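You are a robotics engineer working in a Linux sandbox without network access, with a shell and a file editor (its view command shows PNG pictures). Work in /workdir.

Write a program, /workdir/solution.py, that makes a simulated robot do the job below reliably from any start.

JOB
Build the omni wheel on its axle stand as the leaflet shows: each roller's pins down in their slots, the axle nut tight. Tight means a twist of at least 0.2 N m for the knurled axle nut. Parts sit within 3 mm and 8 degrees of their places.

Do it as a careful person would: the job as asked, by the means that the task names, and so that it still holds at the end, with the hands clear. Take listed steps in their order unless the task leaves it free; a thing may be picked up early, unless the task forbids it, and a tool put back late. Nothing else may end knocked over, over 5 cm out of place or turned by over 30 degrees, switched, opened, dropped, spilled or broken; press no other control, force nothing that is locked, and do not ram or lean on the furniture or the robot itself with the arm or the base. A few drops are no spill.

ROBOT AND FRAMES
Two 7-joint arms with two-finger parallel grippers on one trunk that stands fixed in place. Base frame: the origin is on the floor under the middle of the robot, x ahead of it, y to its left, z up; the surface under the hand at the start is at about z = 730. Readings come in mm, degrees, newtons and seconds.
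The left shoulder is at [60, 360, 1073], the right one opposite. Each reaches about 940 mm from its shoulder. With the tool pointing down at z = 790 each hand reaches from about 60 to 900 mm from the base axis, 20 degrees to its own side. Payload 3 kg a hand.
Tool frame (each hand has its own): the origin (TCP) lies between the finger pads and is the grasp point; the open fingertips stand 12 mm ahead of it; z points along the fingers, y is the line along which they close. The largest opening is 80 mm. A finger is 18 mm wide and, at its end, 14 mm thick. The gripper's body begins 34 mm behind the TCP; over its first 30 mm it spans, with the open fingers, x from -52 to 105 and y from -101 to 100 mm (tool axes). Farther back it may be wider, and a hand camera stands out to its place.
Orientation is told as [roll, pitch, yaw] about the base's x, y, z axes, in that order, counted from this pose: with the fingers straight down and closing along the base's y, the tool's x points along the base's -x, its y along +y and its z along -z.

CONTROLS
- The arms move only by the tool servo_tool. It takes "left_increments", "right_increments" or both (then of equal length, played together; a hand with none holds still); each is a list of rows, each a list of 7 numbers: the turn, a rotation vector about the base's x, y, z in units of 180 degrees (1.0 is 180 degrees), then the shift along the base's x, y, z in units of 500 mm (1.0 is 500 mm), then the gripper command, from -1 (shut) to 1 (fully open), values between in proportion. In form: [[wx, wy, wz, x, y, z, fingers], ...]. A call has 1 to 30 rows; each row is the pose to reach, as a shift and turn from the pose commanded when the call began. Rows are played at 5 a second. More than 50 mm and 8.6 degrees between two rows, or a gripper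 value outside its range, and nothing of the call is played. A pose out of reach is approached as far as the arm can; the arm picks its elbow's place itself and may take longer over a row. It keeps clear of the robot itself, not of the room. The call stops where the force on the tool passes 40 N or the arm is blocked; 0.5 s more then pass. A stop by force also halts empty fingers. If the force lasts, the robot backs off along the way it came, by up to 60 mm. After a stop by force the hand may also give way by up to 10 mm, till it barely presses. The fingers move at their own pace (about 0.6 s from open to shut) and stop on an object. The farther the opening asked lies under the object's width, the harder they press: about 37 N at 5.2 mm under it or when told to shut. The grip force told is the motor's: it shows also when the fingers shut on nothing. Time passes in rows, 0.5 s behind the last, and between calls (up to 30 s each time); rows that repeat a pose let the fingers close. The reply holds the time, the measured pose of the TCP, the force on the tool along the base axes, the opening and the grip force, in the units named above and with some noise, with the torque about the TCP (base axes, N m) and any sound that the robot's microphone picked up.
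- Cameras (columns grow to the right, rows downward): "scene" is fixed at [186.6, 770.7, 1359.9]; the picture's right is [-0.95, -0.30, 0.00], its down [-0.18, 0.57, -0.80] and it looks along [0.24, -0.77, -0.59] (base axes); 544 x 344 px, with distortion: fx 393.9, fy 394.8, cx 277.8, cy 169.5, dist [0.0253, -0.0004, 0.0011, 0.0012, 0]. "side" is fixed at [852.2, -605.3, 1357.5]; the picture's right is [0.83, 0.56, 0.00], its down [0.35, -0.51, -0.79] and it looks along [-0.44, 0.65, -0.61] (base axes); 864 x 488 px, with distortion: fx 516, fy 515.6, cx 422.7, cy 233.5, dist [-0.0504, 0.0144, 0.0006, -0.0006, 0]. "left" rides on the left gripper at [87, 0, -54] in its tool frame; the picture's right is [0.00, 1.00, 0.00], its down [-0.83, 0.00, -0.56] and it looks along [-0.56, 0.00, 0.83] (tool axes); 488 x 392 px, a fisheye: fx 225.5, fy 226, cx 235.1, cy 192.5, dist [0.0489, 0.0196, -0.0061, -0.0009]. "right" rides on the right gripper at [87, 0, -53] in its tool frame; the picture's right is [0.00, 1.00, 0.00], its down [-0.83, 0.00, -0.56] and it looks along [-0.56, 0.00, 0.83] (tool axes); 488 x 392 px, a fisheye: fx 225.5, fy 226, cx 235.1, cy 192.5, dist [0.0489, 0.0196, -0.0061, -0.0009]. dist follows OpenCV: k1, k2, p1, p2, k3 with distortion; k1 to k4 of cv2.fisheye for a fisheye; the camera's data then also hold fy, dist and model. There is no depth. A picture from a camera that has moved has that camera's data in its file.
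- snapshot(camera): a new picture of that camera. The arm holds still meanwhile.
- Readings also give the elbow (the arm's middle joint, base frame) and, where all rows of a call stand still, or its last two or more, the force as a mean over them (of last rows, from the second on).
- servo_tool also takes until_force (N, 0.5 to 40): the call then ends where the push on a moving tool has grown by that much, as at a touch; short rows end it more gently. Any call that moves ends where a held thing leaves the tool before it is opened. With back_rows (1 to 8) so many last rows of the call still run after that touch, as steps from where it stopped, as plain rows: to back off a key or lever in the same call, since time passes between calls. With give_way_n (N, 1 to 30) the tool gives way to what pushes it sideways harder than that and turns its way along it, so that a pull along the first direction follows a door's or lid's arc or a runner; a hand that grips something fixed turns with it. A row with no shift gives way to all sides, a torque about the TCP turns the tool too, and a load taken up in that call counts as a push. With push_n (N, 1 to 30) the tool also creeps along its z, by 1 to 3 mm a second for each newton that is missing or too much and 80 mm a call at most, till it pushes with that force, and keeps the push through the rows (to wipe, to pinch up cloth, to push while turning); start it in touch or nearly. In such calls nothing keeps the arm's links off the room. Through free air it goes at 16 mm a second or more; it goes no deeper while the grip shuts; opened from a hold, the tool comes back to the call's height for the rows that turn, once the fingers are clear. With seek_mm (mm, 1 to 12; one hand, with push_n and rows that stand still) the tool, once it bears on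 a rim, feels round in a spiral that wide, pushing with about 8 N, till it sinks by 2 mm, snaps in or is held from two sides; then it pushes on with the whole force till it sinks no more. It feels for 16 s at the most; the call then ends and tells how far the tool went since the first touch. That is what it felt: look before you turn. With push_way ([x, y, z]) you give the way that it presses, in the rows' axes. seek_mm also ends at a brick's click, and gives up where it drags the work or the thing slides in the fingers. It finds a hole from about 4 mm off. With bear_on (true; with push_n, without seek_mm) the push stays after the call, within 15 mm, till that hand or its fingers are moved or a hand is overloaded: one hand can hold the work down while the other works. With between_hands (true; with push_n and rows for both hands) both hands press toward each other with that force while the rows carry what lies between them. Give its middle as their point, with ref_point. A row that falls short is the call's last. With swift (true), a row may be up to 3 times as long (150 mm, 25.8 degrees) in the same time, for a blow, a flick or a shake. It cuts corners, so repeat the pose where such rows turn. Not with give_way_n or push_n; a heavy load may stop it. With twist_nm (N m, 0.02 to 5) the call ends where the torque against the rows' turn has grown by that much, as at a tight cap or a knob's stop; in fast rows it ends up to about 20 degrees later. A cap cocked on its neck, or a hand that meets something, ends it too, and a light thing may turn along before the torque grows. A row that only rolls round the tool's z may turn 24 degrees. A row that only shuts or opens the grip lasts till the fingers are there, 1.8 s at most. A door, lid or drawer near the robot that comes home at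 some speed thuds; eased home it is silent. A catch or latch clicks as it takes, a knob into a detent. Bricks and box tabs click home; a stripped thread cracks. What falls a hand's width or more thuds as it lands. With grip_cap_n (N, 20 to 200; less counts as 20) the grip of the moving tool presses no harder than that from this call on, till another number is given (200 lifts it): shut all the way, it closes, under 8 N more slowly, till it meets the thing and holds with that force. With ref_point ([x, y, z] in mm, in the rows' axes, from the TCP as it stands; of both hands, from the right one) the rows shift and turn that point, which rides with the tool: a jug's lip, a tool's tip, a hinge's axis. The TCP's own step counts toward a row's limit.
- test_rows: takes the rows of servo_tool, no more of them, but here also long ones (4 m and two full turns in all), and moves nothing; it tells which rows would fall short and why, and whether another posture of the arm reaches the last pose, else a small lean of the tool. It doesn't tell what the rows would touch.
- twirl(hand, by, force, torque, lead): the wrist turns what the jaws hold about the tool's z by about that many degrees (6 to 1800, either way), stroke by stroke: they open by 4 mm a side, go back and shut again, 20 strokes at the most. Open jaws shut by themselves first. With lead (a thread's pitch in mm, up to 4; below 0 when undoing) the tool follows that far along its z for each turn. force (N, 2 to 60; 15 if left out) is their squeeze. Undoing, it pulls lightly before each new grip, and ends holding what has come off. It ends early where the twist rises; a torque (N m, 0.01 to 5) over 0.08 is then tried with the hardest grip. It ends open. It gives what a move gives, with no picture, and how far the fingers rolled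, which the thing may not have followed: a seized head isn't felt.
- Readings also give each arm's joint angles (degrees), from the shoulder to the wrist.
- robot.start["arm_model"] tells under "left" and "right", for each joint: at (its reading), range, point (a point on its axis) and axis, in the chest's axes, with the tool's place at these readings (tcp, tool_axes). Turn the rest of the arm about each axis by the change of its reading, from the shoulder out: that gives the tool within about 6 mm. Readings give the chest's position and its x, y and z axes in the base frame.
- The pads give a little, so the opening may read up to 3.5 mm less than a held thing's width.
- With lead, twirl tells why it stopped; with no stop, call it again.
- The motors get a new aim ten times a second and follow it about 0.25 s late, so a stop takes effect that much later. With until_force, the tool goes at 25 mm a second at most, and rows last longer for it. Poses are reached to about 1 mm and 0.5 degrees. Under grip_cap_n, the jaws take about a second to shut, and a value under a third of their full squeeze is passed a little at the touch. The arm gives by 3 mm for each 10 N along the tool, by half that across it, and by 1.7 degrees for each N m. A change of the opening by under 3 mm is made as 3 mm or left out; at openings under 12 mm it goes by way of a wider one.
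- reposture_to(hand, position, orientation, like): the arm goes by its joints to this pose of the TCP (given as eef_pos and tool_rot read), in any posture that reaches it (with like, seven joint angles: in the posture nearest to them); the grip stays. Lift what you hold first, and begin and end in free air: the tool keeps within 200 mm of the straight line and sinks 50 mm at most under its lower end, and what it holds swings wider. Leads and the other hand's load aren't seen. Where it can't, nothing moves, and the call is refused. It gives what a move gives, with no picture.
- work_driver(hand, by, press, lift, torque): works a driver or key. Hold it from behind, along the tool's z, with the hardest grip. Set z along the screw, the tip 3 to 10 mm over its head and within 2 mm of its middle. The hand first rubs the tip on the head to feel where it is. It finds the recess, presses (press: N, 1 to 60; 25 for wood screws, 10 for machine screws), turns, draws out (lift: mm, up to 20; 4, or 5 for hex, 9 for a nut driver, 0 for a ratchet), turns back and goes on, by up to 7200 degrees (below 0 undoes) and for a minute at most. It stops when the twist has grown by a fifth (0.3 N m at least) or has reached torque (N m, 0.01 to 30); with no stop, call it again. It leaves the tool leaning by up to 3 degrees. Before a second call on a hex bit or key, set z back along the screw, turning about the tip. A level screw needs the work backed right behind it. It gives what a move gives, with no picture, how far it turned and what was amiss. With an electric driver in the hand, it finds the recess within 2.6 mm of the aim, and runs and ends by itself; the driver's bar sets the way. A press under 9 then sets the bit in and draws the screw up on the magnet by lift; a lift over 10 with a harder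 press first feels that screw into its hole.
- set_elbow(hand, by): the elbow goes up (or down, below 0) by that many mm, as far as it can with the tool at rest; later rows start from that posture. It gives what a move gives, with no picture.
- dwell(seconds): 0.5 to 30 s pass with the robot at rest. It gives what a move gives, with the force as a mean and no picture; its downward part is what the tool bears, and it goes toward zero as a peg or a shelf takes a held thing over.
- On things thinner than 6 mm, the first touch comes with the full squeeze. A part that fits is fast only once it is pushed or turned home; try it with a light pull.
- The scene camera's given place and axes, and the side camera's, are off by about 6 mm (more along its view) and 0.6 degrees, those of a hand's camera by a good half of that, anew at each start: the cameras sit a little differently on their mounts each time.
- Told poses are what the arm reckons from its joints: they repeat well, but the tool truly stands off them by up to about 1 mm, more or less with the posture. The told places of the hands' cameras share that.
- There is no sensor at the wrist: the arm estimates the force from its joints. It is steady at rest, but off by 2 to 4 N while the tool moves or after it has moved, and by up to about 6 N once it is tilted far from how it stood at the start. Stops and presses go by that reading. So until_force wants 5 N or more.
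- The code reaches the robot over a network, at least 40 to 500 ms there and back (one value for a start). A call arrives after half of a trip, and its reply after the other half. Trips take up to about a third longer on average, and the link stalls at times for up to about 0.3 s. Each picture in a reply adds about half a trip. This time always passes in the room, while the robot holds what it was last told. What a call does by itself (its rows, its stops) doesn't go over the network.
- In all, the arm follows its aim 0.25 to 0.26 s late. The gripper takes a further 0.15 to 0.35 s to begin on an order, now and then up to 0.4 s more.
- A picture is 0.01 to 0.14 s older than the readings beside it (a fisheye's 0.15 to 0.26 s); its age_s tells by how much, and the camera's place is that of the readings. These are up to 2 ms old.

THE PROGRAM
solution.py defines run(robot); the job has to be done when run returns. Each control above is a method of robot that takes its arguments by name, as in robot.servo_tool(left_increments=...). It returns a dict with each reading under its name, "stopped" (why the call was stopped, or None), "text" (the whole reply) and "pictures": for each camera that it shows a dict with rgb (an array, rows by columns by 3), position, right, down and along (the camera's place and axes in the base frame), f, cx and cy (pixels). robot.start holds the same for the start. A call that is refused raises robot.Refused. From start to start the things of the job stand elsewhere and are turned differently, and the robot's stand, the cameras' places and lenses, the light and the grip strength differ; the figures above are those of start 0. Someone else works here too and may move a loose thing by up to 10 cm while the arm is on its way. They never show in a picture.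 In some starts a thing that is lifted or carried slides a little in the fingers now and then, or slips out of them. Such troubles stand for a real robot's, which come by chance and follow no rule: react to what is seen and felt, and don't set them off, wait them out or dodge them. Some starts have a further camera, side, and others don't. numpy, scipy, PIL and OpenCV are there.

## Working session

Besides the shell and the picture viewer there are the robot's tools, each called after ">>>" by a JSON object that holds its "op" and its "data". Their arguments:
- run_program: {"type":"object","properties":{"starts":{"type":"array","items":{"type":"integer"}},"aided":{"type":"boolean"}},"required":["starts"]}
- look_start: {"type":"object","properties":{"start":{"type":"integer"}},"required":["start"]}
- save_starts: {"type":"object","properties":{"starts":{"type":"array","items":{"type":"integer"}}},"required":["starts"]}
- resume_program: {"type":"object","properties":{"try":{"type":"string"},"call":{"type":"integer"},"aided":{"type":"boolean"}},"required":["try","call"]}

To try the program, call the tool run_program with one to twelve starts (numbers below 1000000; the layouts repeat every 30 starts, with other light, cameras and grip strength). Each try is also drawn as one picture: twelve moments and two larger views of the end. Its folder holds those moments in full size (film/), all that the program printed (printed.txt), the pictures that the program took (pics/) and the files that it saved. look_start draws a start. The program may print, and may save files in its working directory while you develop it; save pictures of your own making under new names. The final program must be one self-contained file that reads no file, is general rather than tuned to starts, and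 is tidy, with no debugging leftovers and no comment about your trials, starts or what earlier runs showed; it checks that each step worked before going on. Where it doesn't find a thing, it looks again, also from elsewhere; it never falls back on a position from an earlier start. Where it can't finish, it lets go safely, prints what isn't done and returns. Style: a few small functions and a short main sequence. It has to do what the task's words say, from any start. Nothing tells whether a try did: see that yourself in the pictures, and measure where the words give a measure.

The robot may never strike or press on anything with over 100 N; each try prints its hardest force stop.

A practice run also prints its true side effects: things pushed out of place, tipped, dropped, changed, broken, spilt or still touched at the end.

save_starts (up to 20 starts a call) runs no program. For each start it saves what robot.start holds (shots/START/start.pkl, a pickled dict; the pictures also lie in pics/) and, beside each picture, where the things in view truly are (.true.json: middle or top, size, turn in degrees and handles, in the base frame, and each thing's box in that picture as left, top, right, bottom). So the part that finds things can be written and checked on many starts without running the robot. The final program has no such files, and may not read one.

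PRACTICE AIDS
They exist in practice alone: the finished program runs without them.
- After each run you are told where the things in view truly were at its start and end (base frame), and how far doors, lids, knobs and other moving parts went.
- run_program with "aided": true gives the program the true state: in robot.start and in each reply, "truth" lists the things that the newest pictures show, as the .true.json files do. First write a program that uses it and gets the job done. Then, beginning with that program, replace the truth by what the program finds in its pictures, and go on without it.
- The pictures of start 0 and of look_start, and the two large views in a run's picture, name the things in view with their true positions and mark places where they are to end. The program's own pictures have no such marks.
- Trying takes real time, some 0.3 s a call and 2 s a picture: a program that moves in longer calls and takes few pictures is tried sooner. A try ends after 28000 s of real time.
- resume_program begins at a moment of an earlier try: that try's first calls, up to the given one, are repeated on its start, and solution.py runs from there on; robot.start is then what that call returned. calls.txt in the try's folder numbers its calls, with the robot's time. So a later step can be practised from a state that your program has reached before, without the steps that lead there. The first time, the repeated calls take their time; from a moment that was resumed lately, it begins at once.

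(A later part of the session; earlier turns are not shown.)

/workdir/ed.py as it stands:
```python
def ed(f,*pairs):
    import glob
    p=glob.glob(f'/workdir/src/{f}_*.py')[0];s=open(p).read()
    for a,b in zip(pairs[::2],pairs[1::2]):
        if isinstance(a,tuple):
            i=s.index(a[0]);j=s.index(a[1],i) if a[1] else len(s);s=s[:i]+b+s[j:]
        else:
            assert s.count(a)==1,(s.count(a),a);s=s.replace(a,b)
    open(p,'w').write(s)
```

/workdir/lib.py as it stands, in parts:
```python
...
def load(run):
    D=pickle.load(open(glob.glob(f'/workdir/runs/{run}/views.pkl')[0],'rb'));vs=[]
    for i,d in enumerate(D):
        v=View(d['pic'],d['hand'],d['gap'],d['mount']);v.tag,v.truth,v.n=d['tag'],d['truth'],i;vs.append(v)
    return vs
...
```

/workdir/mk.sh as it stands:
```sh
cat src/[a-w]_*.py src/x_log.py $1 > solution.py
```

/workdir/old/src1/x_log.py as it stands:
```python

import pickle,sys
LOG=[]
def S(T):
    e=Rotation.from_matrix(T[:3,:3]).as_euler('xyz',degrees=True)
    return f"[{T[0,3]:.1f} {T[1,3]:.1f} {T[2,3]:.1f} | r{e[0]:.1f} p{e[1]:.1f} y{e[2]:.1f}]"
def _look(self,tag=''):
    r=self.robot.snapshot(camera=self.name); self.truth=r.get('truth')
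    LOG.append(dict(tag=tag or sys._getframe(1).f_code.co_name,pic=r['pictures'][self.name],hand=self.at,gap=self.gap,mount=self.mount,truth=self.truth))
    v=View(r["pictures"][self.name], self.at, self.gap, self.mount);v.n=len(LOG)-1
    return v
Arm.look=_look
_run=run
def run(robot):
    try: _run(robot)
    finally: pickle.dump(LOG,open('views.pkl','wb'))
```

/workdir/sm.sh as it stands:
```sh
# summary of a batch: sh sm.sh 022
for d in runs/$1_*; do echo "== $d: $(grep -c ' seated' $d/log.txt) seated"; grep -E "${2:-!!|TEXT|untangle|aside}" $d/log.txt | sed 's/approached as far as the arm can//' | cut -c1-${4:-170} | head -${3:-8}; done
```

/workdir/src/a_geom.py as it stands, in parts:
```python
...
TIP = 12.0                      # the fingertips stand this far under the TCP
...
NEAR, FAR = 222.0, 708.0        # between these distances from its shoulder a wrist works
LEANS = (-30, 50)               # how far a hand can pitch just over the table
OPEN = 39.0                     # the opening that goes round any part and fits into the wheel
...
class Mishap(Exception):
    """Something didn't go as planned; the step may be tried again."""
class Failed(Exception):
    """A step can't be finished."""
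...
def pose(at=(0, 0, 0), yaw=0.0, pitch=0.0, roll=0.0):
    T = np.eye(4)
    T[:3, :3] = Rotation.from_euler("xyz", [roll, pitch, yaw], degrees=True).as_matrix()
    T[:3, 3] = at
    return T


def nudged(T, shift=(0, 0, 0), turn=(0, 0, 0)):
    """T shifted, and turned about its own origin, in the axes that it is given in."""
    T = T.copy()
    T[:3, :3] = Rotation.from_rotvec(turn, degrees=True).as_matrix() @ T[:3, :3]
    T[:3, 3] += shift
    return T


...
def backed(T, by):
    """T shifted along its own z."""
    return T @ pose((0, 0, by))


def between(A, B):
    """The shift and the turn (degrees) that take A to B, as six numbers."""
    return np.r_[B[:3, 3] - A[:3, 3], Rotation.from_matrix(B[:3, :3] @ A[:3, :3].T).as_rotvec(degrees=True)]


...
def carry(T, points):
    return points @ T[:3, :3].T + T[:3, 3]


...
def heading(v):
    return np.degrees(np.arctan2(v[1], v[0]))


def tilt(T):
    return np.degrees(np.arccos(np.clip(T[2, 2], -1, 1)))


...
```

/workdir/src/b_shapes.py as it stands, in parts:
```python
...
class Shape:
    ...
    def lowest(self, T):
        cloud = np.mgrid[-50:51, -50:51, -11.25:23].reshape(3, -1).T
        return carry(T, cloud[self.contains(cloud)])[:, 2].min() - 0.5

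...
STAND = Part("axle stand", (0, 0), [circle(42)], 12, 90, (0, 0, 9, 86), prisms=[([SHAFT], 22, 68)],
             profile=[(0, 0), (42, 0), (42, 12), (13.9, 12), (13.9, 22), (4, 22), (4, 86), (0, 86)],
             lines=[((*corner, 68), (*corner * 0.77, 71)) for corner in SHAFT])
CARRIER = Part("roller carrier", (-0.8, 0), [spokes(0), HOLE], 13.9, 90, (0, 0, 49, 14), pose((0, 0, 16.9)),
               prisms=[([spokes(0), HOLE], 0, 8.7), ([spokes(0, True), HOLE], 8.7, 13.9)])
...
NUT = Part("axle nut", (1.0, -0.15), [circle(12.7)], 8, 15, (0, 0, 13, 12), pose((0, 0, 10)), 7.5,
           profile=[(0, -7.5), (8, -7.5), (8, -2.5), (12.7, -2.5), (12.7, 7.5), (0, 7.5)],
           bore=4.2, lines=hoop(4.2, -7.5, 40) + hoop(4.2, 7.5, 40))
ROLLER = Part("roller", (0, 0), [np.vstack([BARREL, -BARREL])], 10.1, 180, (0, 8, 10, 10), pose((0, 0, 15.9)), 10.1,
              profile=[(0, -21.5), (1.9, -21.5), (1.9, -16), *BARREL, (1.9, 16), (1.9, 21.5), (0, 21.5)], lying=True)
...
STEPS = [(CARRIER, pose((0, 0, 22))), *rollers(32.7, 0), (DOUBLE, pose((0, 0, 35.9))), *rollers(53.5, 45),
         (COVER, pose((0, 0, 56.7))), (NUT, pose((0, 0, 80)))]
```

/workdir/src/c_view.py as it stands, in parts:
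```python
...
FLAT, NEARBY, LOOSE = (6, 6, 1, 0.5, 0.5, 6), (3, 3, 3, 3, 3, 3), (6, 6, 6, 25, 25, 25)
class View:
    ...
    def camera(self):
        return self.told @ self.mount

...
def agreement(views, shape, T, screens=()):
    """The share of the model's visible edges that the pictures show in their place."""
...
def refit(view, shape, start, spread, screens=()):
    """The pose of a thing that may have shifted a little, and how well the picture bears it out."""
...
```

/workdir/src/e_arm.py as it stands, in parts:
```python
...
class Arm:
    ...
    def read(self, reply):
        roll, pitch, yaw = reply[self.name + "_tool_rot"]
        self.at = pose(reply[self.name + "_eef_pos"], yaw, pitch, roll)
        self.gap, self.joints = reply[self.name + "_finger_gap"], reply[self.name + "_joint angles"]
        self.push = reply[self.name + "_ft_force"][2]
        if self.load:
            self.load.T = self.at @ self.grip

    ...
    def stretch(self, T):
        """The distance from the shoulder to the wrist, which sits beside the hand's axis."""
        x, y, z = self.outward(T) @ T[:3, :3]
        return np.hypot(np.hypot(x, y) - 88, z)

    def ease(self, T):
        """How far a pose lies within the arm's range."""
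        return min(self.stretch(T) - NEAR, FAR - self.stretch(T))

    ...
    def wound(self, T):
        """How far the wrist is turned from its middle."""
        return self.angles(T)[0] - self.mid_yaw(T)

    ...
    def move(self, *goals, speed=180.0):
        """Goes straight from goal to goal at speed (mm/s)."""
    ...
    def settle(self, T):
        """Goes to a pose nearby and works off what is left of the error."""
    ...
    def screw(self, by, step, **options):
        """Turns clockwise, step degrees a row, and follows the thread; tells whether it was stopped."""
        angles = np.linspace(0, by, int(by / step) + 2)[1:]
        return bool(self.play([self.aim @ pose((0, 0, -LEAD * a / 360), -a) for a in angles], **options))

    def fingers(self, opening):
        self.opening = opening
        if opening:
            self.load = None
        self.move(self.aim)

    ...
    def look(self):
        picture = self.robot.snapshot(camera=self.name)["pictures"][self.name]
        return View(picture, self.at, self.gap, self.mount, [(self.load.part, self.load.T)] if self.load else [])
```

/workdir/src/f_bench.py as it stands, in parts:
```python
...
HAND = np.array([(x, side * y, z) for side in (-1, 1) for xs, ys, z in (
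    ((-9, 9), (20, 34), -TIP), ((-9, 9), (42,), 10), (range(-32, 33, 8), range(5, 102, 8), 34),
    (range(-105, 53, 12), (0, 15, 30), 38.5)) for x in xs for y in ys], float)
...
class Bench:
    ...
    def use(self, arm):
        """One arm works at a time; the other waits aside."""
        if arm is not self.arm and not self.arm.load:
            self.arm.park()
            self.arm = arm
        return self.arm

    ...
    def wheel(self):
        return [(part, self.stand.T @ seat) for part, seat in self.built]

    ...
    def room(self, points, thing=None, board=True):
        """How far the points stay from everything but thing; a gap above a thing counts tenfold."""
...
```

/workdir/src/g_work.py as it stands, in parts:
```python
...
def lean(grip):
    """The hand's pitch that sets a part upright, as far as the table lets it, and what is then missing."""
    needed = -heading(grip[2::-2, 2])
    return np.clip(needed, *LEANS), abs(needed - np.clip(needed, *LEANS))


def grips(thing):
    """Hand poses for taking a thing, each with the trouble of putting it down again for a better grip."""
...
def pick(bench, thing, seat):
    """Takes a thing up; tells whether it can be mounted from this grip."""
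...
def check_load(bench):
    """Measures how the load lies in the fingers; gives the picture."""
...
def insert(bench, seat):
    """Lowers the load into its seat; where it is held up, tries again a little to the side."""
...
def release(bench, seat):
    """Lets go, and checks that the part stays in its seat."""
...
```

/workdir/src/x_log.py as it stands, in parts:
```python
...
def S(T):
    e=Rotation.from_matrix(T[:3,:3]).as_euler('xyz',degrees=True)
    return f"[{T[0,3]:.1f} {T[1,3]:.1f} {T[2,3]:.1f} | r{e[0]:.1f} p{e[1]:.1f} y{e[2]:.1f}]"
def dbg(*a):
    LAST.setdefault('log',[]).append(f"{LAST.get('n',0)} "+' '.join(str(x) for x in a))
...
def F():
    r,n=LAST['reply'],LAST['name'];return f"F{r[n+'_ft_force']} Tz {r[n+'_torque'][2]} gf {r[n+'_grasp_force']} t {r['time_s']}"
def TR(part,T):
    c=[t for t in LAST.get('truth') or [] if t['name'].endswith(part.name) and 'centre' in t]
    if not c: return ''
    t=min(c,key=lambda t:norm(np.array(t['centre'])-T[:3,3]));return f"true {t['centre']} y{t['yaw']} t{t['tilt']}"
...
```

>>> {"op": "resume_program", "data": {"try": "022_start7", "call": 490, "aided": true}}

```text
start 7: the program ran to its end; ended at 957 s after 110 calls; force stops 0; side effects: om nut is still touched; picture: runs/023_start7/film.png
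truly, at the start (base frame, mm): axle stand middle [493.0, 64.0, 785.0], turned -42.0 degrees; roller carrier middle [520.0, 220.0, 749.0], turned -162.0 degrees; double carrier middle [600.0, 418.0, 752.0], turned -122.0 degrees; spoked cover middle [647.0, 212.0, 750.0], turned -82.0 degrees; rubber roller middle [449.0, -31.0, 753.0], turned -92.0 degrees; rubber roller middle [447.0, -73.0, 753.0], turned -92.0 degrees; rubber roller middle [446.0, -115.0, 753.0], turned -92.0 degrees; rubber roller middle [445.0, -157.0, 753.0], turned -92.0 degrees; rubber roller middle [548.0, -34.0, 753.0], turned -92.0 degrees; rubber roller middle [547.0, -76.0, 753.0], turned -92.0 degrees; rubber roller middle [546.0, -118.0, 753.0], turned -92.0 degrees; rubber roller middle [545.0, -160.0, 753.0], turned -92.0 degrees; knurled axle nut middle [604.0, 122.0, 749.0], turned 25.0 degrees; omni wheel leaflet middle [822.0, 56.0, 863.0], turned -88.0 degrees; blue project board middle [527.0, 107.0, 743.0], turned -92.0 degrees
truly, at the end (base frame, mm): axle stand middle [492.0, 64.0, 785.0], turned -46.0 degrees; roller carrier middle [493.0, 64.0, 771.0], turned 134.0 degrees; double carrier middle [493.0, 64.0, 788.0], turned 134.0 degrees; spoked cover middle [493.0, 64.0, 807.0], turned -136.0 degrees; rubber roller middle [466.0, 92.0, 774.0], turned 134.0 degrees; rubber roller middle [520.0, 36.0, 774.0], turned -46.0 degrees; rubber roller middle [454.0, 64.0, 795.0], turned -1.0 degrees; rubber roller middle [532.0, 63.0, 795.0], turned 178.0 degrees; rubber roller middle [465.0, 36.0, 774.0], turned -135.0 degrees; rubber roller middle [521.0, 91.0, 774.0], turned 44.0 degrees; rubber roller middle [492.0, 25.0, 795.0], turned -91.0 degrees; rubber roller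 middle [494.0, 103.0, 795.0], turned -91.0 degrees; knurled axle nut middle [492.0, 64.0, 822.0], turned 161.0 degrees; blue project board middle [527.0, 107.0, 743.0], turned -92.0 degrees; omni wheel leaflet middle [822.0, 56.0, 863.0], turned -88.0 degrees; yellow plug middle [676.0, -666.0, 735.0], turned 90.0 degrees
truly, parts that move: brown mailer right inner wall turns from 90 (shut) to 0 (open) degrees: 0 at the start, 0 to 0 on the way, 0 at the end; brown mailer right wall top turns from 90 (shut) to 0 (open) degrees: 0 at the start, 0 to 0 on the way, 0 at the end; brown mailer right front ear turns from 90 (shut) to 0 (open) degrees: -0 at the start, -0 to -0 on the way, -0 at the end
```

```bash
cd /workdir; grep -v "torque grew" runs/023*/log.txt | cut -c1-220
```

```text
2 [492.3 64.3 869.7 | r-0.0 p-0.7 y-11.8] J [ 81  21 -45 132  26  35   4] E [ 144  202 1346]
3   TEXT left hand out of reach, approached as far as the arm can: row 1 [492.3 64.2 869.5 | r0.0 p-0.7 y-11.9] 38.6
3 [492.3 64.2 869.5 | r0.0 p-0.7 y-11.9] J [ 73  19 -37 133  20  33   8] E [ 156  217 1351] F[0.0, -1.2, -0.9] Tz 0.09 gf 0.0 t 629.0
4   TEXT left hand out of reach, approached as far as the arm can: row 1 [492.7 63.9 870.1 | r0.0 p-0.7 y-11.9] 38.6
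4 [492.7 63.9 870.1 | r0.0 p-0.7 y-11.9] J [ 53  16 -18 133   8  32  17] E [ 177  248 1356] F[-1.4, -1.6, -1.8] Tz 0.02 gf 0.0 t 630.3
8 free 8 0.25 [(False, 80, 0.01), (False, 80, -0.04), (False, 80, 0.08)]
13 free 8 0.25 [(False, 80, -0.05), (False, 80, 0.02), (False, 80, -0.02)]
18 free 8 0.15 [(False, 80, 0.0), (False, 80, -0.05), (False, 80, -0.06)]
23 free 4 0.25 [(False, 80, -0.05), (False, 80, -0.01), (False, 80, 0.05)]
28 free 4 0.15 [(False, 80, -0.06), (False, 80, 0.01), (False, 80, -0.02)]
35 free 2 0.15 [(False, 80, -0.08), (True, 27, 0.01), (False, 80, -0.12)]
43 free 2 0.1 [(False, 80, -0.01), (False, 80, 0.0), (True, 60, 0.13)]
48 free 16 0.25 [(False, 80, -0.06), (False, 80, -0.05), (False, 80, 0.02)]
61 [493.0 62.9 839.4 | r-0.1 p1.0 y145.2] F[1.8, -2.3, 0.7] Tz -0.05 gf 39.7 t 824.0 true [492.0, 64.0, 829.0] y-116.0 t0 true [493.0, 64.0, 785.0] y-42.0 t0
68 [492.7 63.2 838.7 | r-0.2 p0.7 y145.4] F[2.7, -2.0, 0.8] Tz -0.02 gf 40.3 t 843.0 true [492.0, 64.0, 828.0] y-21.0 t0 true [492.0, 64.0, 785.0] y-42.0 t0
75 [492.3 62.0 838.3 | r-0.2 p1.0 y145.3] F[3.9, -2.9, -0.1] Tz -0.03 gf 40.0 t 862.0 true [492.0, 63.0, 827.0] y70.0 t0 true [492.0, 63.0, 785.0] y-45.0 t0
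82 [491.8 63.4 837.4 | r-0.2 p0.6 y145.5] F[-0.4, -2.3, 1.3] Tz 0.02 gf 39.8 t 880.8 true [492.0, 64.0, 826.0] y160.0 t0 true [492.0, 64.0, 785.0] y-45.0 t0
89 [492.0 63.5 836.2 | r-0.2 p0.9 y145.6] F[0.0, -1.0, 1.4] Tz -0.09 gf 39.8 t 900.0 true [492.0, 64.0, 825.0] y-109.0 t0 true [492.0, 64.0, 785.0] y-46.0 t0
96 [492.2 63.3 835.1 | r-0.1 p0.5 y145.7] F[-0.6, 1.1, 1.7] Tz -0.12 gf 39.8 t 918.9 true [492.0, 64.0, 824.0] y-19.0 t0 true [492.0, 64.0, 785.0] y-46.0 t0
103 [492.0 63.7 834.5 | r-0.2 p0.8 y145.5] F[0.5, -0.9, 4.1] Tz -0.1 gf 39.7 t 938.1 true [492.0, 64.0, 823.0] y71.0 t0 true [492.0, 64.0, 785.0] y-46.0 t0
110 [492.3 63.3 833.7 | r-0.2 p0.7 y145.5] F[-2.3, 0.5, 2.3] Tz -0.05 gf 39.8 t 956.7 true [492.0, 64.0, 822.0] y161.0 t0 true [492.0, 64.0, 785.0] y-46.0 t0
```

```bash
cd /workdir && python3 - <<'E'
from ed import ed
ed('b',"bulk: half sides, rounding and top of the room that it takes","bulk: the room that it takes: two boxes at +-x, by x, their half sides, rounding and top",
"(0, 0, 9, 86)","(0, 0, 0, 9, 86)","(0, 0, 49, 14)","(0, 0, 0, 49, 13.9)","(0, 0, 49, 21)","(0, 0, 0, 49, 20.8)","(0, 0, 49, 16)","(0, 0, 0, 49, 15.8)",
"(0, 0, 13, 12)","(0, 0, 0, 13, 12)","(0, 8, 10, 10)","(0, 0, 8, 10, 10)","(22, 75, 0, 1)","(19.3, 2.5, 75, 0, 14)","(150, 310, 10, 0)","(0, 160, 320, 0, 0)")
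ed('e',"return min(self.stretch(T) - NEAR, FAR - self.stretch(T))","return min((self.stretch(T) - NEAR) / 2, FAR - self.stretch(T))",
'''        self.move(start, end, T, speed=100 if self.load else 180)
''','''        self.move(start, end, T, speed=100 if self.load else 180)
        for _ in range(3):
            if abs(self.joints[2]) > 30:
                self.read(self.robot.set_elbow(hand=self.name, by=200))
                dbg('   elbow', np.round(self.joints).astype(int), between(self.aim, self.at).round(1))
''',"return abs(self.joints[2]) > 70","return abs(self.joints[2]) > 60")
ed('f',("HAND = np","class Thing"),'''

def hand_points(H, opening=OPEN):
    """Points on the undersides of the fingers, the hand's body and its camera."""
    rows = [((-9, 0, 9), opening / 2 + np.array([0, 5, 10, 14]), -TIP), ((-9, 9), [opening / 2 + 22], 10),
            (range(-32, 33, 8), range(5, 102, 8), 34), (range(-105, 53, 12), (0, 15, 30), 38.5)]
    return carry(H, np.array([(x, side * y, z) for xs, ys, z in rows for x in xs for y in ys for side in (-1, 1)]))


''',"*half, rounding, top = part.bulk","x, *half, rounding, top = part.bulk","abs(p[:, :2]) - half","abs(abs(p[:, :2]) - (x, 0)) - half",
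"def cost(self, arm, H, thing=None):","def cost(self, arm, H, thing, opening=OPEN):","points = carry(H, HAND)","points = hand_points(H, opening)")
ed('g',('def grips(','def pick('),'''def grips(thing):
    """Hand poses and openings for taking a thing, each with the trouble of setting it down for a better grip."""
    part, T = thing.part, thing.T
    options = [(T @ turn @ part.grip, OPEN, 0) for turn in part.turns if tilt(T) < (15 if part.rest else 45)]
    if part is ROLLER:
        options += [(T @ turn @ pose((0, 0, 6), 90), 28, 100) for turn in part.turns]
    if part is NUT:
        floor = part.lowest(T) + 1.2
        for turn, pitch in product(part.turns, (LEANS[0], 0, 25, LEANS[1])):
            H = pose(backed(T, 2.5)[:3, 3], heading(T[:, 2])) @ turn @ pose(pitch=pitch)
            H = backed(H, max(6, (floor - hand_points(H)[:, 2].min()) / H[2, 2]))
            if abs(H[:3, 1] @ T[:3, 2]) < 0.15:
                options.append((H, OPEN, 100 + lean(inv(H) @ T)[1]))
    return options


def plan_pick(bench, thing, seat):
    """Chooses the arm and opening; gives the hand's pose, and whether the thing can go straight to its seat."""
    goal = pose((bench.stand.T @ seat)[:3, 3] + (0, 0, 50))
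    options = [(arm, H, opening, trouble + 50 * (arm.ease(goal) < 3)) for H, opening, trouble in grips(thing) for arm in bench.arms]
    costs = [bench.cost(arm, H, thing, opening) + trouble + 5 * (arm is not bench.arm) for arm, H, opening, trouble in options]
    if np.isinf(min(costs, default=np.inf)):
        raise Mishap("there is no room to take it")
    arm, H, arm.opening, trouble = options[np.argmin(costs)]
    dbg('plan', thing.part.name, arm.name, S(H), trouble, round(bench.room(hand_points(H, arm.opening), thing), 1))
    return bench.use(arm), H, trouble == 0


''',"    arm.opening = 28 if part is ROLLER and abs(grip[1, 1]) < 0.5 else OPEN\n","","carry(H, HAND)[:, 2]","hand_points(H)[:, 2]",
('def tighten(','def release('),'''def regrip_nut(bench, wound):
    """Lets go, turns the wrist to wound and takes the nut anew; tells how high over its seat it stands."""
    arm = bench.arm
    arm.fingers(OPEN)
    arm.move(arm.aim @ pose((0, 0, 4), wound - arm.wound(arm.aim)))
    view = arm.look()
    track_wheel(bench, view)
    seat, heights = bench.stand.T @ STEPS[-1][1], np.arange(-2, 14, 0.25)
    scores = ndimage.uniform_filter([agreement([view], NUT, backed(seat, h), bench.wheel()) for h in heights], 5)
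    height = heights[scores.argmax()]
    dbg(' nut', view.n, height, round(scores.max(), 2), TR(NUT, seat), TR(STAND, seat))
    if scores.max() < 0.5:
        raise Mishap("it isn't on the thread")
    H = backed(seat, height) @ NUT.grip
    arm.settle(H @ pose(yaw=heading((inv(H) @ arm.aim)[:, 0])))
    arm.fingers(0)
    return height


def tighten(bench):
    """Runs the nut down in long strokes, then turns it till it is tight."""
    arm, stopped = bench.arm, False
    for _ in range(18):
        if regrip_nut(bench, 135) < 1.2 and stopped:
            break
        stopped = arm.screw(270, 8, twist_nm=0.15)
        dbg(' stroke', stopped, round(135 - arm.wound(arm.at)), arm.gap, F())
    else:
        raise Failed("the nut doesn't run down")
    for tw, step in ((0.15, 2), (0.2, 2), (0.25, 2), (0.3, 2), (0.3, 8), (0.4, 20)):
        stopped = arm.screw(39, step, twist_nm=tw)
        dbg(' final', tw, step, stopped, round(135 - arm.wound(arm.at)), arm.gap, F())
        regrip_nut(bench, 135)


''',
('def line_up(','def insert('),'''def track_wheel(bench, view):
    """Corrects the stand's place by the uppermost plate on it."""
    top, level = bench.top()
    screens = [other for other in bench.wheel() if other[0] is not top]
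    T, score = refit(view, top, bench.stand.T @ level, FLAT if top is not STAND else (*FLAT[:5], 0.1), screens)
    dbg(' wheel', (between(inv(view.hand) @ bench.stand.T @ level, inv(view.hand) @ T)).round(1), round(score, 2))
    if score < 0.4:
        bench.stand.sure = False
        raise Mishap("the stand isn't where it was")
    bench.stand.T = slid(bench.stand.T, T @ inv(level))


def line_up(bench, seat):
    """Measures the load and the wheel in one picture; gives the hand's pose that seats the load."""
    track_wheel(bench, check_load(bench))
    return bench.stand.T @ seat @ inv(bench.arm.grip)


''',"H = line_up(bench, seat, height)","H = line_up(bench, seat)","(part is CARRIER)), height)","(part is CARRIER)))",
"thing.T = nudged(thing.T, *(between(thing.T, seen) * (1, 1, 0, 0, 0, 1)).reshape(2, 3))","thing.T = slid(thing.T, seen)",
"if score < 0.3 or norm(between(goal","if score < (0.35 if part is ROLLER else 0.55) or norm(between(goal")
ed('a',"def apart(",'''def slid(A, B):
    """A brought to B as far as sliding and turning on a level surface do it."""
    x, y, _, _, _, yaw = between(A, B)
    return nudged(A, (x, y, 0), (0, 0, yaw))


def apart(''',"import cv2\n","from itertools import product\n\nimport cv2\n")
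ed('x',"    if x: dbg(","    if x and not x.endswith('can: row 1'): dbg(")
E
sh mk.sh
```

```text
(no output)
```

>>> {"op": "run_program", "data": {"starts": [6,0,5,11,15,18], "aided": true}}

```text
start 6: the program ran to its end; ended at 1126 s after 655 calls; force stops 5, the hardest at 46 N; side effects: om cover is still touched; om nut is still touched; picture: runs/024_start6/film.png
truly, at the start (base frame, mm): axle stand middle [437.0, 3.0, 785.0], turned 120.0 degrees; roller carrier middle [383.0, 133.0, 749.0], turned 3.0 degrees; double carrier middle [620.0, 236.0, 752.0], turned 178.0 degrees; spoked cover middle [475.0, 275.0, 750.0], turned 50.0 degrees; rubber roller middle [453.0, -167.0, 753.0], turned -88.0 degrees; rubber roller middle [455.0, -209.0, 753.0], turned -88.0 degrees; rubber roller middle [456.0, -251.0, 753.0], turned -88.0 degrees; rubber roller middle [457.0, -293.0, 753.0], turned -88.0 degrees; rubber roller middle [553.0, -164.0, 753.0], turned -88.0 degrees; rubber roller middle [555.0, -206.0, 753.0], turned -88.0 degrees; rubber roller middle [556.0, -248.0, 753.0], turned -88.0 degrees; rubber roller middle [557.0, -290.0, 753.0], turned -88.0 degrees; knurled axle nut middle [437.0, -111.0, 749.0], turned 150.0 degrees; blue project board middle [524.0, -24.0, 743.0], turned -88.0 degrees; omni wheel leaflet middle [849.0, -51.0, 863.0], turned -99.0 degrees; servo horn pack middle [570.0, 420.0, 738.0], turned -12.0 degrees
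truly, at the end (base frame, mm): axle stand middle [421.0, -620.0, 1018.0], turned 93.0 degrees; roller carrier middle [421.0, -620.0, 1004.0], turned -88.0 degrees; double carrier middle [421.0, -620.0, 1021.0], turned -178.0 degrees; spoked cover middle [421.0, -620.0, 1040.0], turned 2.0 degrees; rubber roller middle [420.0, -581.0, 1007.0], turned -88.0 degrees; rubber roller middle [423.0, -659.0, 1007.0], turned -87.0 degrees; rubber roller middle [392.0, -593.0, 1028.0], turned -42.0 degrees; rubber roller middle [450.0, -647.0, 1029.0], turned -43.0 degrees; rubber roller middle [382.0, -622.0, 1007.0], turned -178.0 degrees; rubber roller middle [461.0, -619.0, 1008.0], turned 2.0 degrees; rubber roller middle [394.0, -649.0, 1028.0], turned -133.0 degrees; rubber roller middle [448.0, -591.0, 1029.0], turned -133.0 degrees; knurled axle nut middle [420.0, -620.0, 1055.0], turned 105.0 degrees; brown mailer right front ear middle [410.0, 595.0, 731.0], turned to -0.0 degrees (shut 90.0, open 0.0); brown mailer right outer wall middle [497.0, 585.0, 731.0], turned to -0.0 degrees (shut 90.0, open 0.0); brown mailer front wall middle [409.0, 710.0, 731.0], turned to 0.0 degrees (shut 90.0, open 0.0)
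truly, parts that move: brown mailer right inner wall turns from 90 (shut) to 0 (open) degrees: 0 at the start, 0 to 0 on the way, 0 at the end; brown mailer right wall top turns from 90 (shut) to 0 (open) degrees: 0 at the start, 0 to 0 on the way, 0 at the end; brown mailer right front ear turns from 90 (shut) to 0 (open) degrees: -0 at the start, -0 to -0 on the way, -0 at the end; brown mailer right outer wall turns from 90 (shut) to 0 (open) degrees: -0 at the start, -0 to -0 on the way, -0 at the end; brown mailer front wall turns from 90 (shut) to 0 (open) degrees: 0 at the start, 0 to 0 on the way, 0 at the end
mounting the cover: it slipped out of the fingers
mounting the axle nut: it isn't where it was
mounting the axle nut: it isn't on the thread
mounting the axle nut: the stand isn't where it was
mounting the axle nut: stopped in row 15 (right hand): the force on the tool passed its limit at 40 N (the readings are from after the stop); the commanded pose is now the measured one
mounting the axle nut: stopped in row 9 (right hand): the force on the tool passed its limit at 40 N (the readings are from after the stop); the commanded pose is now the measured one
mounting the axle nut: stopped in row 9 (right hand): the force on the tool passed its limit at 40 N (the readings are from after the stop); the commanded pose is now the measured one
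mounting the axle nut: stopped in row 9 (right hand): the force on the tool passed its limit at 40 N (the readings are from after the stop); the commanded pose is now the measured one
mounting the axle nut: stopped in row 10 (right hand): the force on the tool passed its limit at 46 N (the readings are from after the stop); the commanded pose is now the measured one
Stopped: mounting the axle nut keeps failing. Not mounted: axle nut

start 0: the program ran to its end; ended at 1145 s after 607 calls; force stops 1, the hardest at 40 N; side effects: none; picture: runs/024_start0/film.png
truly, at the start (base frame, mm): axle stand middle [365.0, 30.0, 785.0], turned 15.0 degrees; roller carrier middle [543.0, 36.0, 749.0], turned -116.0 degrees; double carrier middle [442.0, 336.0, 750.0], turned -45.0 degrees; spoked cover middle [540.0, 168.0, 750.0], turned -172.0 degrees; rubber roller middle [345.0, -139.0, 753.0], turned -91.0 degrees; rubber roller middle [345.0, -181.0, 753.0], turned -91.0 degrees; rubber roller middle [344.0, -223.0, 753.0], turned -91.0 degrees; rubber roller middle [344.0, -265.0, 753.0], turned -91.0 degrees; rubber roller middle [445.0, -140.0, 753.0], turned -91.0 degrees; rubber roller middle [445.0, -182.0, 753.0], turned -91.0 degrees; rubber roller middle [444.0, -224.0, 753.0], turned -91.0 degrees; rubber roller middle [444.0, -266.0, 753.0], turned -91.0 degrees; knurled axle nut middle [506.0, -353.0, 737.0], turned 58.0 degrees; omni wheel leaflet middle [758.0, 142.0, 863.0], turned -86.0 degrees; blue project board middle [422.0, 0.0, 743.0], turned -91.0 degrees
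truly, at the end (base frame, mm): 
truly, parts that move: brown mailer right inner wall turns from 90 (shut) to 0 (open) degrees: 0 at the start, 0 to 0 on the way, 0 at the end; brown mailer right wall top turns from 90 (shut) to 0 (open) degrees: 0 at the start, 0 to 0 on the way, 0 at the end; brown mailer right outer wall turns from 90 (shut) to 0 (open) degrees: -0 at the start, -0 to -0 on the way, -0 at the end
mounting the double carrier: the fingers don't go down round it
mounting the double carrier: it slipped out of the fingers
mounting the axle nut: it slipped out of the fingers
mounting the axle nut: the fingers don't go down round it
mounting the axle nut: stopped in row 1 (right hand): the force on the tool passed its limit at 40 N (the readings are from after the stop); the commanded pose is now the measured one
mounting the axle nut: it slipped out of the fingers
mounting the axle nut: it slipped out of the fingers
mounting the axle nut: it slipped out of the fingers
mounting the axle nut: it slipped out of the fingers
mounting the axle nut: it slipped out of the fingers
Stopped: mounting the axle nut keeps failing. Not mounted: axle nut

start 5: the program ran to its end; ended at 1136 s after 738 calls; force stops 6, the hardest at 47 N; side effects: om cover is still touched; om nut is still touched; picture: runs/024_start5/film.png
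truly, at the start (base frame, mm): axle stand middle [653.0, -169.0, 785.0], turned -38.0 degrees; roller carrier middle [390.0, -43.0, 749.0], turned 15.0 degrees; double carrier middle [578.0, 294.0, 752.0], turned -89.0 degrees; spoked cover middle [581.0, 116.0, 750.0], turned 22.0 degrees; rubber roller middle [448.0, -125.0, 753.0], turned -90.0 degrees; rubber roller middle [448.0, -167.0, 753.0], turned -90.0 degrees; rubber roller middle [449.0, -209.0, 753.0], turned -90.0 degrees; rubber roller middle [449.0, -251.0, 753.0], turned -90.0 degrees; rubber roller middle [548.0, -124.0, 753.0], turned -90.0 degrees; rubber roller middle [548.0, -166.0, 753.0], turned -90.0 degrees; rubber roller middle [549.0, -208.0, 753.0], turned -90.0 degrees; rubber roller middle [549.0, -250.0, 753.0], turned -90.0 degrees; knurled axle nut middle [680.0, -46.0, 749.0], turned 45.0 degrees; blue project board middle [522.0, 16.0, 743.0], turned -90.0 degrees; omni wheel leaflet middle [874.0, 100.0, 863.0], turned -84.0 degrees
truly, at the end (base frame, mm): axle stand middle [420.0, -619.0, 1018.0], turned -116.0 degrees; roller carrier middle [420.0, -619.0, 1004.0], turned -27.0 degrees; double carrier middle [420.0, -619.0, 1021.0], turned 153.0 degrees; spoked cover middle [420.0, -619.0, 1040.0], turned -116.0 degrees; rubber roller middle [433.0, -656.0, 1028.0], turned -72.0 degrees; rubber roller middle [408.0, -582.0, 1028.0], turned 108.0 degrees; rubber roller middle [383.0, -631.0, 1028.0], turned -162.0 degrees; rubber roller middle [458.0, -607.0, 1028.0], turned -162.0 degrees; rubber roller middle [402.0, -654.0, 1007.0], turned -117.0 degrees; rubber roller middle [438.0, -584.0, 1007.0], turned 62.0 degrees; rubber roller middle [385.0, -601.0, 1007.0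], turned 152.0 degrees; rubber roller middle [455.0, -637.0, 1007.0], turned 152.0 degrees; knurled axle nut middle [420.0, -619.0, 1055.0], turned 15.0 degrees; brown mailer right front ear middle [410.0, 695.0, 731.0], turned to -0.0 degrees (shut 90.0, open 0.0); brown mailer right inner wall middle [497.0, 616.0, 731.0], turned to 0.0 degrees (shut 90.0, open 0.0); brown mailer right wall top middle [497.0, 650.0, 731.0], turned to 0.0 degrees (shut 90.0, open 0.0)
truly, parts that move: brown mailer right inner wall turns from 90 (shut) to 0 (open) degrees: 0 at the start, 0 to 0 on the way, 0 at the end; brown mailer right wall top turns from 90 (shut) to 0 (open) degrees: 0 at the start, 0 to 0 on the way, 0 at the end; brown mailer right outer wall turns from 90 (shut) to 0 (open) degrees: -0 at the start, -0 to -0 on the way, -0 at the end; brown mailer right front ear turns from 90 (shut) to 0 (open) degrees: -0 at the start, -0 to -0 on the way, -0 at the end
mounting the axle nut: the stand isn't where it was
mounting the axle nut: the stand isn't where it was
mounting the axle nut: stopped in row 16 (right hand): the force on the tool passed its limit at 40 N (the readings are from after the stop); the commanded pose is now the measured one
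mounting the axle nut: stopped in row 9 (right hand): the force on the tool passed its limit at 40 N (the readings are from after the stop); the commanded pose is now the measured one
mounting the axle nut: stopped in row 9 (right hand): the force on the tool passed its limit at 40 N (the readings are from after the stop); the commanded pose is now the measured one
mounting the axle nut: stopped in row 10 (right hand): the force on the tool passed its limit at 47 N (the readings are from after the stop); the commanded pose is now the measured one
mounting the axle nut: stopped in row 10 (right hand): the force on the tool passed its limit at 40 N (the readings are from after the stop); the commanded pose is now the measured one
mounting the axle nut: stopped in row 10 (right hand): the force on the tool passed its limit at 40 N (the readings are from after the stop); the commanded pose is now the measured one
Stopped: mounting the axle nut keeps failing. Not mounted: axle nut

start 11: the program ran to its end; ended at 785 s after 510 calls; force stops 0; side effects: none; picture: runs/024_start11/film.png
truly, at the start (base frame, mm): axle stand middle [589.0, -125.0, 785.0], turned -94.0 degrees; roller carrier middle [470.0, 272.0, 749.0], turned 41.0 degrees; double carrier middle [460.0, 418.0, 752.0], turned 48.0 degrees; spoked cover middle [605.0, 197.0, 750.0], turned 13.0 degrees; rubber roller middle [393.0, -18.0, 753.0], turned -91.0 degrees; rubber roller middle [392.0, -60.0, 753.0], turned -91.0 degrees; rubber roller middle [391.0, -102.0, 753.0], turned -91.0 degrees; rubber roller middle [390.0, -144.0, 753.0], turned -91.0 degrees; rubber roller middle [493.0, -20.0, 753.0], turned -91.0 degrees; rubber roller middle [492.0, -62.0, 753.0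], turned -91.0 degrees; rubber roller middle [491.0, -104.0, 753.0], turned -91.0 degrees; rubber roller middle [490.0, -146.0, 753.0], turned -91.0 degrees; knurled axle nut middle [299.0, 241.0, 743.0], turned 89.0 degrees; omni wheel leaflet middle [813.0, 180.0, 863.0], turned -97.0 degrees; blue project board middle [470.0, 121.0, 743.0], turned -91.0 degrees
truly, at the end (base frame, mm): axle stand middle [589.0, -125.0, 785.0], turned -94.0 degrees; roller carrier middle [589.0, -125.0, 771.0], turned -4.0 degrees; double carrier middle [588.0, -125.0, 788.0], turned -4.0 degrees; spoked cover middle [589.0, -125.0, 807.0], turned -4.0 degrees; rubber roller middle [618.0, -99.0, 795.0], turned -139.0 degrees; rubber roller middle [615.0, -155.0, 795.0], turned 131.0 degrees; rubber roller middle [563.0, -95.0, 795.0], turned -49.0 degrees; rubber roller middle [559.0, -151.0, 795.0], turned 41.0 degrees; rubber roller middle [628.0, -128.0, 774.0], turned 176.0 degrees; rubber roller middle [586.0, -164.0, 774.0], turned -94.0 degrees; rubber roller middle [591.0, -86.0, 774.0], turned -94.0 degrees; rubber roller middle [549.0, -122.0, 774.0], turned -4.0 degrees; knurled axle nut middle [299.0, 241.0, 743.0], turned 89.0 degrees; servo horn pack middle [520.0, 620.0, 738.0], turned -12.0 degrees; brown mailer right inner wall middle [447.0, 716.0, 731.0], turned to 0.0 degrees (shut 90.0, open 0.0); brown mailer right wall top middle [447.0, 750.0, 731.0], turned to 0.0 degrees (shut 90.0, open 0.0)
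truly, parts that move: brown mailer right inner wall turns from 90 (shut) to 0 (open) degrees: 0 at the start, 0 to 0 on the way, 0 at the end; brown mailer right wall top turns from 90 (shut) to 0 (open) degrees: 0 at the start, 0 to 0 on the way, 0 at the end
mounting the axle nut: the hand can't get there
mounting the axle nut: the hand can't get there
mounting the axle nut: the hand can't get there
mounting the axle nut: the hand can't get there
mounting the axle nut: the hand can't get there
mounting the axle nut: the hand can't get there
mounting the axle nut: the hand can't get there
mounting the axle nut: the hand can't get there
Stopped: mounting the axle nut keeps failing. Not mounted: axle nut

start 15: the program ran to its end; ended at 292 s after 179 calls; force stops 0; side effects: none; picture: runs/024_start15/film.png
truly, at the start (base frame, mm): axle stand middle [712.0, -270.0, 785.0], turned 88.0 degrees; roller carrier middle [654.0, -52.0, 749.0], turned -102.0 degrees; double carrier middle [652.0, 140.0, 752.0], turned 95.0 degrees; spoked cover middle [488.0, -41.0, 750.0], turned -96.0 degrees; rubber roller middle [495.0, -201.0, 753.0], turned -91.0 degrees; rubber roller middle [494.0, -243.0, 753.0], turned -91.0 degrees; rubber roller middle [493.0, -285.0, 753.0], turned -91.0 degrees; rubber roller middle [493.0, -327.0, 753.0], turned -91.0 degrees; rubber roller middle [595.0, -202.0, 753.0], turned -91.0 degrees; rubber roller middle [594.0, -244.0, 753.0], turned -91.0 degrees; rubber roller middle [593.0, -286.0, 753.0], turned -91.0 degrees; rubber roller middle [593.0, -328.0, 753.0], turned -91.0 degrees; knurled axle nut middle [536.0, -389.0, 743.0], turned -6.0 degrees; blue project board middle [572.0, -62.0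, 743.0], turned -91.0 degrees
truly, at the end (base frame, mm): axle stand middle [712.0, -270.0, 785.0], turned 88.0 degrees; roller carrier middle [712.0, -270.0, 771.0], turned 179.0 degrees; double carrier middle [652.0, 140.0, 752.0], turned 95.0 degrees; spoked cover middle [488.0, -41.0, 750.0], turned -96.0 degrees; rubber roller middle [495.0, -201.0, 753.0], turned -91.0 degrees; rubber roller middle [494.0, -243.0, 753.0], turned -91.0 degrees; rubber roller middle [493.0, -285.0, 753.0], turned -91.0 degrees; rubber roller middle [493.0, -327.0, 753.0], turned -91.0 degrees; rubber roller middle [595.0, -202.0, 753.0], turned -91.0 degrees; rubber roller middle [594.0, -244.0, 753.0], turned -91.0 degrees; rubber roller middle [751.0, -271.0, 774.0], turned -1.0 degrees; rubber roller middle [593.0, -328.0, 753.0], turned -91.0 degrees; knurled axle nut middle [536.0, -389.0, 743.0], turned -6.0 degrees; brown mailer right front ear middle [460.0, 595.0, 731.0], turned to -0.0 degrees (shut 90.0, open 0.0); brown mailer front wall middle [459.0, 710.0, 731.0], turned to 0.0 degrees (shut 90.0, open 0.0); brown mailer right outer wall middle [547.0, 585.0, 731.0], turned to -0.0 degrees (shut 90.0, open 0.0)
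truly, parts that move: brown mailer right inner wall turns from 90 (shut) to 0 (open) degrees: 0 at the start, 0 to 0 on the way, 0 at the end; brown mailer right front ear turns from 90 (shut) to 0 (open) degrees: -0 at the start, -0 to -0 on the way, -0 at the end; brown mailer right outer wall turns from 90 (shut) to 0 (open) degrees: -0 at the start, -0 to -0 on the way, -0 at the end; brown mailer front wall turns from 90 (shut) to 0 (open) degrees: 0 at the start, 0 to 0 on the way, 0 at the end; brown mailer right wall top turns from 90 (shut) to 0 (open) degrees: 0 at the start, 0 to 0 on the way, 0 at the end
mounting the roller: it doesn't sit in its seat
mounting the roller: there is no room to take it
mounting the roller: there is no room to take it
mounting the roller: there is no room to take it
mounting the roller: there is no room to take it
mounting the roller: there is no room to take it
mounting the roller: there is no room to take it
mounting the roller: there is no room to take it
Stopped: mounting the roller keeps failing. Not mounted: roller, roller, roller, roller, double carrier, roller, roller, roller, roller, cover, axle nut

start 18: the program ran to its end; ended at 341 s after 238 calls; force stops 0; side effects: none; picture: runs/024_start18/film.png
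truly, at the start (base frame, mm): axle stand middle [560.0, 52.0, 785.0], turned 29.0 degrees; roller carrier middle [603.0, 395.0, 749.0], turned -159.0 degrees; double carrier middle [694.0, 109.0, 752.0], turned -105.0 degrees; spoked cover middle [443.0, 290.0, 750.0], turned -134.0 degrees; rubber roller middle [500.0, -36.0, 753.0], turned -90.0 degrees; rubber roller middle [500.0, -78.0, 753.0], turned -90.0 degrees; rubber roller middle [500.0, -120.0, 753.0], turned -90.0 degrees; rubber roller middle [499.0, -162.0, 753.0], turned -90.0 degrees; rubber roller middle [600.0, -37.0, 753.0], turned -90.0 degrees; rubber roller middle [600.0, -79.0, 753.0], turned -90.0 degrees; rubber roller middle [600.0, -121.0, 753.0], turned -90.0 degrees; rubber roller middle [599.0, -163.0, 753.0], turned -90.0 degrees; knurled axle nut middle [406.0, 142.0, 741.0], turned 124.0 degrees; blue project board middle [576.0, 104.0, 743.0], turned -90.0 degrees; omni wheel leaflet middle [912.0, 150.0, 863.0], turned -103.0 degrees
truly, at the end (base frame, mm): axle stand middle [560.0, 52.0, 785.0], turned 29.0 degrees; roller carrier middle [560.0, 52.0, 771.0], turned 120.0 degrees; double carrier middle [694.0, 109.0, 752.0], turned -105.0 degrees; spoked cover middle [443.0, 290.0, 750.0], turned -134.0 degrees; rubber roller middle [540.0, 86.0, 774.0], turned -60.0 degrees; rubber roller middle [580.0, 18.0, 774.0], turned -60.0 degrees; rubber roller middle [500.0, -120.0, 753.0], turned -90.0 degrees; rubber roller middle [499.0, -162.0, 753.0], turned -90.0 degrees; rubber roller middle [594.0, 72.0, 774.0], turned -149.0 degrees; rubber roller middle [526.0, 32.0, 774.0], turned 30.0 degrees; rubber roller middle [600.0, -121.0, 753.0], turned -90.0 degrees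; rubber roller middle [599.0, -163.0, 753.0], turned -90.0 degrees; knurled axle nut middle [406.0, 142.0, 741.0], turned 126.0 degrees; brown mailer right inner wall middle [547.0, 716.0, 731.0], turned to 0.0 degrees (shut 90.0, open 0.0); brown mailer right front ear middle [460.0, 795.0, 731.0], turned to -0.0 degrees (shut 90.0, open 0.0); brown mailer right wall top middle [547.0, 750.0, 731.0], turned to 0.0 degrees (shut 90.0, open 0.0)
truly, parts that move: brown mailer right inner wall turns from 90 (shut) to 0 (open) degrees: 0 at the start, 0 to 0 on the way, 0 at the end; brown mailer right front ear turns from 90 (shut) to 0 (open) degrees: -0 at the start, -0 to -0 on the way, -0 at the end; brown mailer right wall top turns from 90 (shut) to 0 (open) degrees: 0 at the start, 0 to 0 on the way, 0 at the end
mounting the roller: it doesn't sit in its seat
mounting the roller: there is no room to take it
mounting the roller: there is no room to take it
mounting the roller: there is no room to take it
mounting the roller: there is no room to take it
mounting the roller: there is no room to take it
mounting the roller: there is no room to take it
mounting the roller: there is no room to take it
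Stopped: mounting the roller keeps failing. Not mounted: roller, double carrier, roller, roller, roller, roller, cover, axle nut
```

```bash
cd /workdir; sh sm.sh 024 'TEXT|untangle|JOINTS' 6 150
```

```text
== runs/024_start0: 11 seated
18   JOINTS left [410.0 449.4 1019.5 | r-0.0 p-0.2 y-1.9] [ 44 -51 -55 153 -43  69  18]
34   JOINTS right [419.6 -620.2 1059.8 | r0.0 p-0.1 y0.0] [ 38 -44 -64 136 -41  72  -4]
213   JOINTS left [441.7 341.5 778.9 | r-11.4 p0.0 y-0.2] [ 131  -22 -140  156  -20    9    9]
228 untangle [117.0, 19.2, -154.2, 138.8, 9.6, 58.9, -43.8]
245   TEXT heard: thud stopped in row 7 (left hand): the held thing left the tool; the commanded pose is now the measured one [440.5 335.5 868.3 | r-1
252   JOINTS left [441.3 334.5 780.1 | r-12.5 p0.3 y0.4] [ 130  -23 -138  157  -18    9    8]
== runs/024_start11: 11 seated
46   JOINTS right [419.9 -620.0 1060.2 | r-0.1 p0.1 y0.0] [ 30 -36 -60 137 -34  67  -9]
450   TEXT right hand out of reach, : row 10 (row 10: the arm would meet the other arm; short by 8.0 mm and 8.0 degrees) [291.0 242.2 868.4 | r0.0 p-2
458   TEXT right hand out of reach, : row 9 (row 9: the arm would meet the other arm; short by 3.0 mm and 3.0 degrees) [291.5 243.8 868.6 | r0.3 p-23.
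466   TEXT right hand out of reach, : row 10 (row 10: the arm would meet the other arm; short by 8.0 mm and 8.0 degrees) [291.9 243.6 868.0 | r-0.2 p-
474   TEXT right hand out of reach, : row 9 (row 9: the arm would meet the other arm; short by 3.0 mm and 3.0 degrees) [291.1 244.2 867.4 | r-0.1 p-23
483   TEXT right hand out of reach, : row 10 (row 10: the arm would meet the other arm; short by 8.0 mm and 8.0 degrees) [291.6 242.8 868.1 | r0.1 p-2
== runs/024_start15: 2 seated
35   JOINTS right [419.8 -620.1 1059.9 | r0.0 p-0.2 y-0.1] [ 36 -43 -64 136 -40  71  -4]
== runs/024_start18: 5 seated
44   JOINTS right [419.6 -620.6 1060.1 | r0.4 p0.0 y0.3] [ 26 -32 -56 137 -28  65 -14]
== runs/024_start5: 11 seated
295   JOINTS left [419.7 619.9 1060.0 | r0.0 p-0.3 y0.0] [ 28 -34 -58 137 -31  66 -11]
566   TEXT stopped in row 19 (right hand): the torque grew by the amount asked; the commanded pose is now the measured one [652.6 -171.1 838.9 | r0.2 
585   TEXT stopped in row 8 (right hand): the torque grew by the amount asked; the commanded pose is now the measured one [652.6 -172.0 836.3 | r0.1 p
595   TEXT stopped in row 6 (right hand): the torque grew by the amount asked; the commanded pose is now the measured one [652.4 -172.0 835.5 | r-0.2 
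606   TEXT stopped in row 18 (right hand): the torque grew by the amount asked; the commanded pose is now the measured one [652.0 -171.5 835.8 | r0.1 
616   TEXT stopped in row 4 (right hand): the torque grew by the amount asked; the commanded pose is now the measured one [650.9 -172.0 835.3 | r0.3 p
== runs/024_start6: 11 seated
19   JOINTS left [420.1 618.9 1060.0 | r-0.0 p0.1 y0.1] [ 30 -35 -59 137 -32  67 -10]
380   TEXT stopped in row 4 (left hand): the held thing left the tool; the commanded pose is now the measured one [475.0 274.9 774.3 | r0.0 p0.0 y4.4]
421   JOINTS left [423.2 553.8 1042.1 | r-0.2 p0.0 y-0.8] [ 36 -43 -59 143 -39  68   2]
466   TEXT stopped in row 6 (right hand): the torque grew by the amount asked; the commanded pose is now the measured one [436.5 2.9 839.2 | r0.1 p-0.
478   TEXT stopped in row 12 (right hand): the torque grew by the amount asked; the commanded pose is now the measured one [436.3 2.8 838.3 | r0.1 p-0
489   TEXT stopped in row 12 (right hand): the torque grew by the amount asked; the commanded pose is now the measured one [437.1 2.7 837.7 | r0.4 p-0
```

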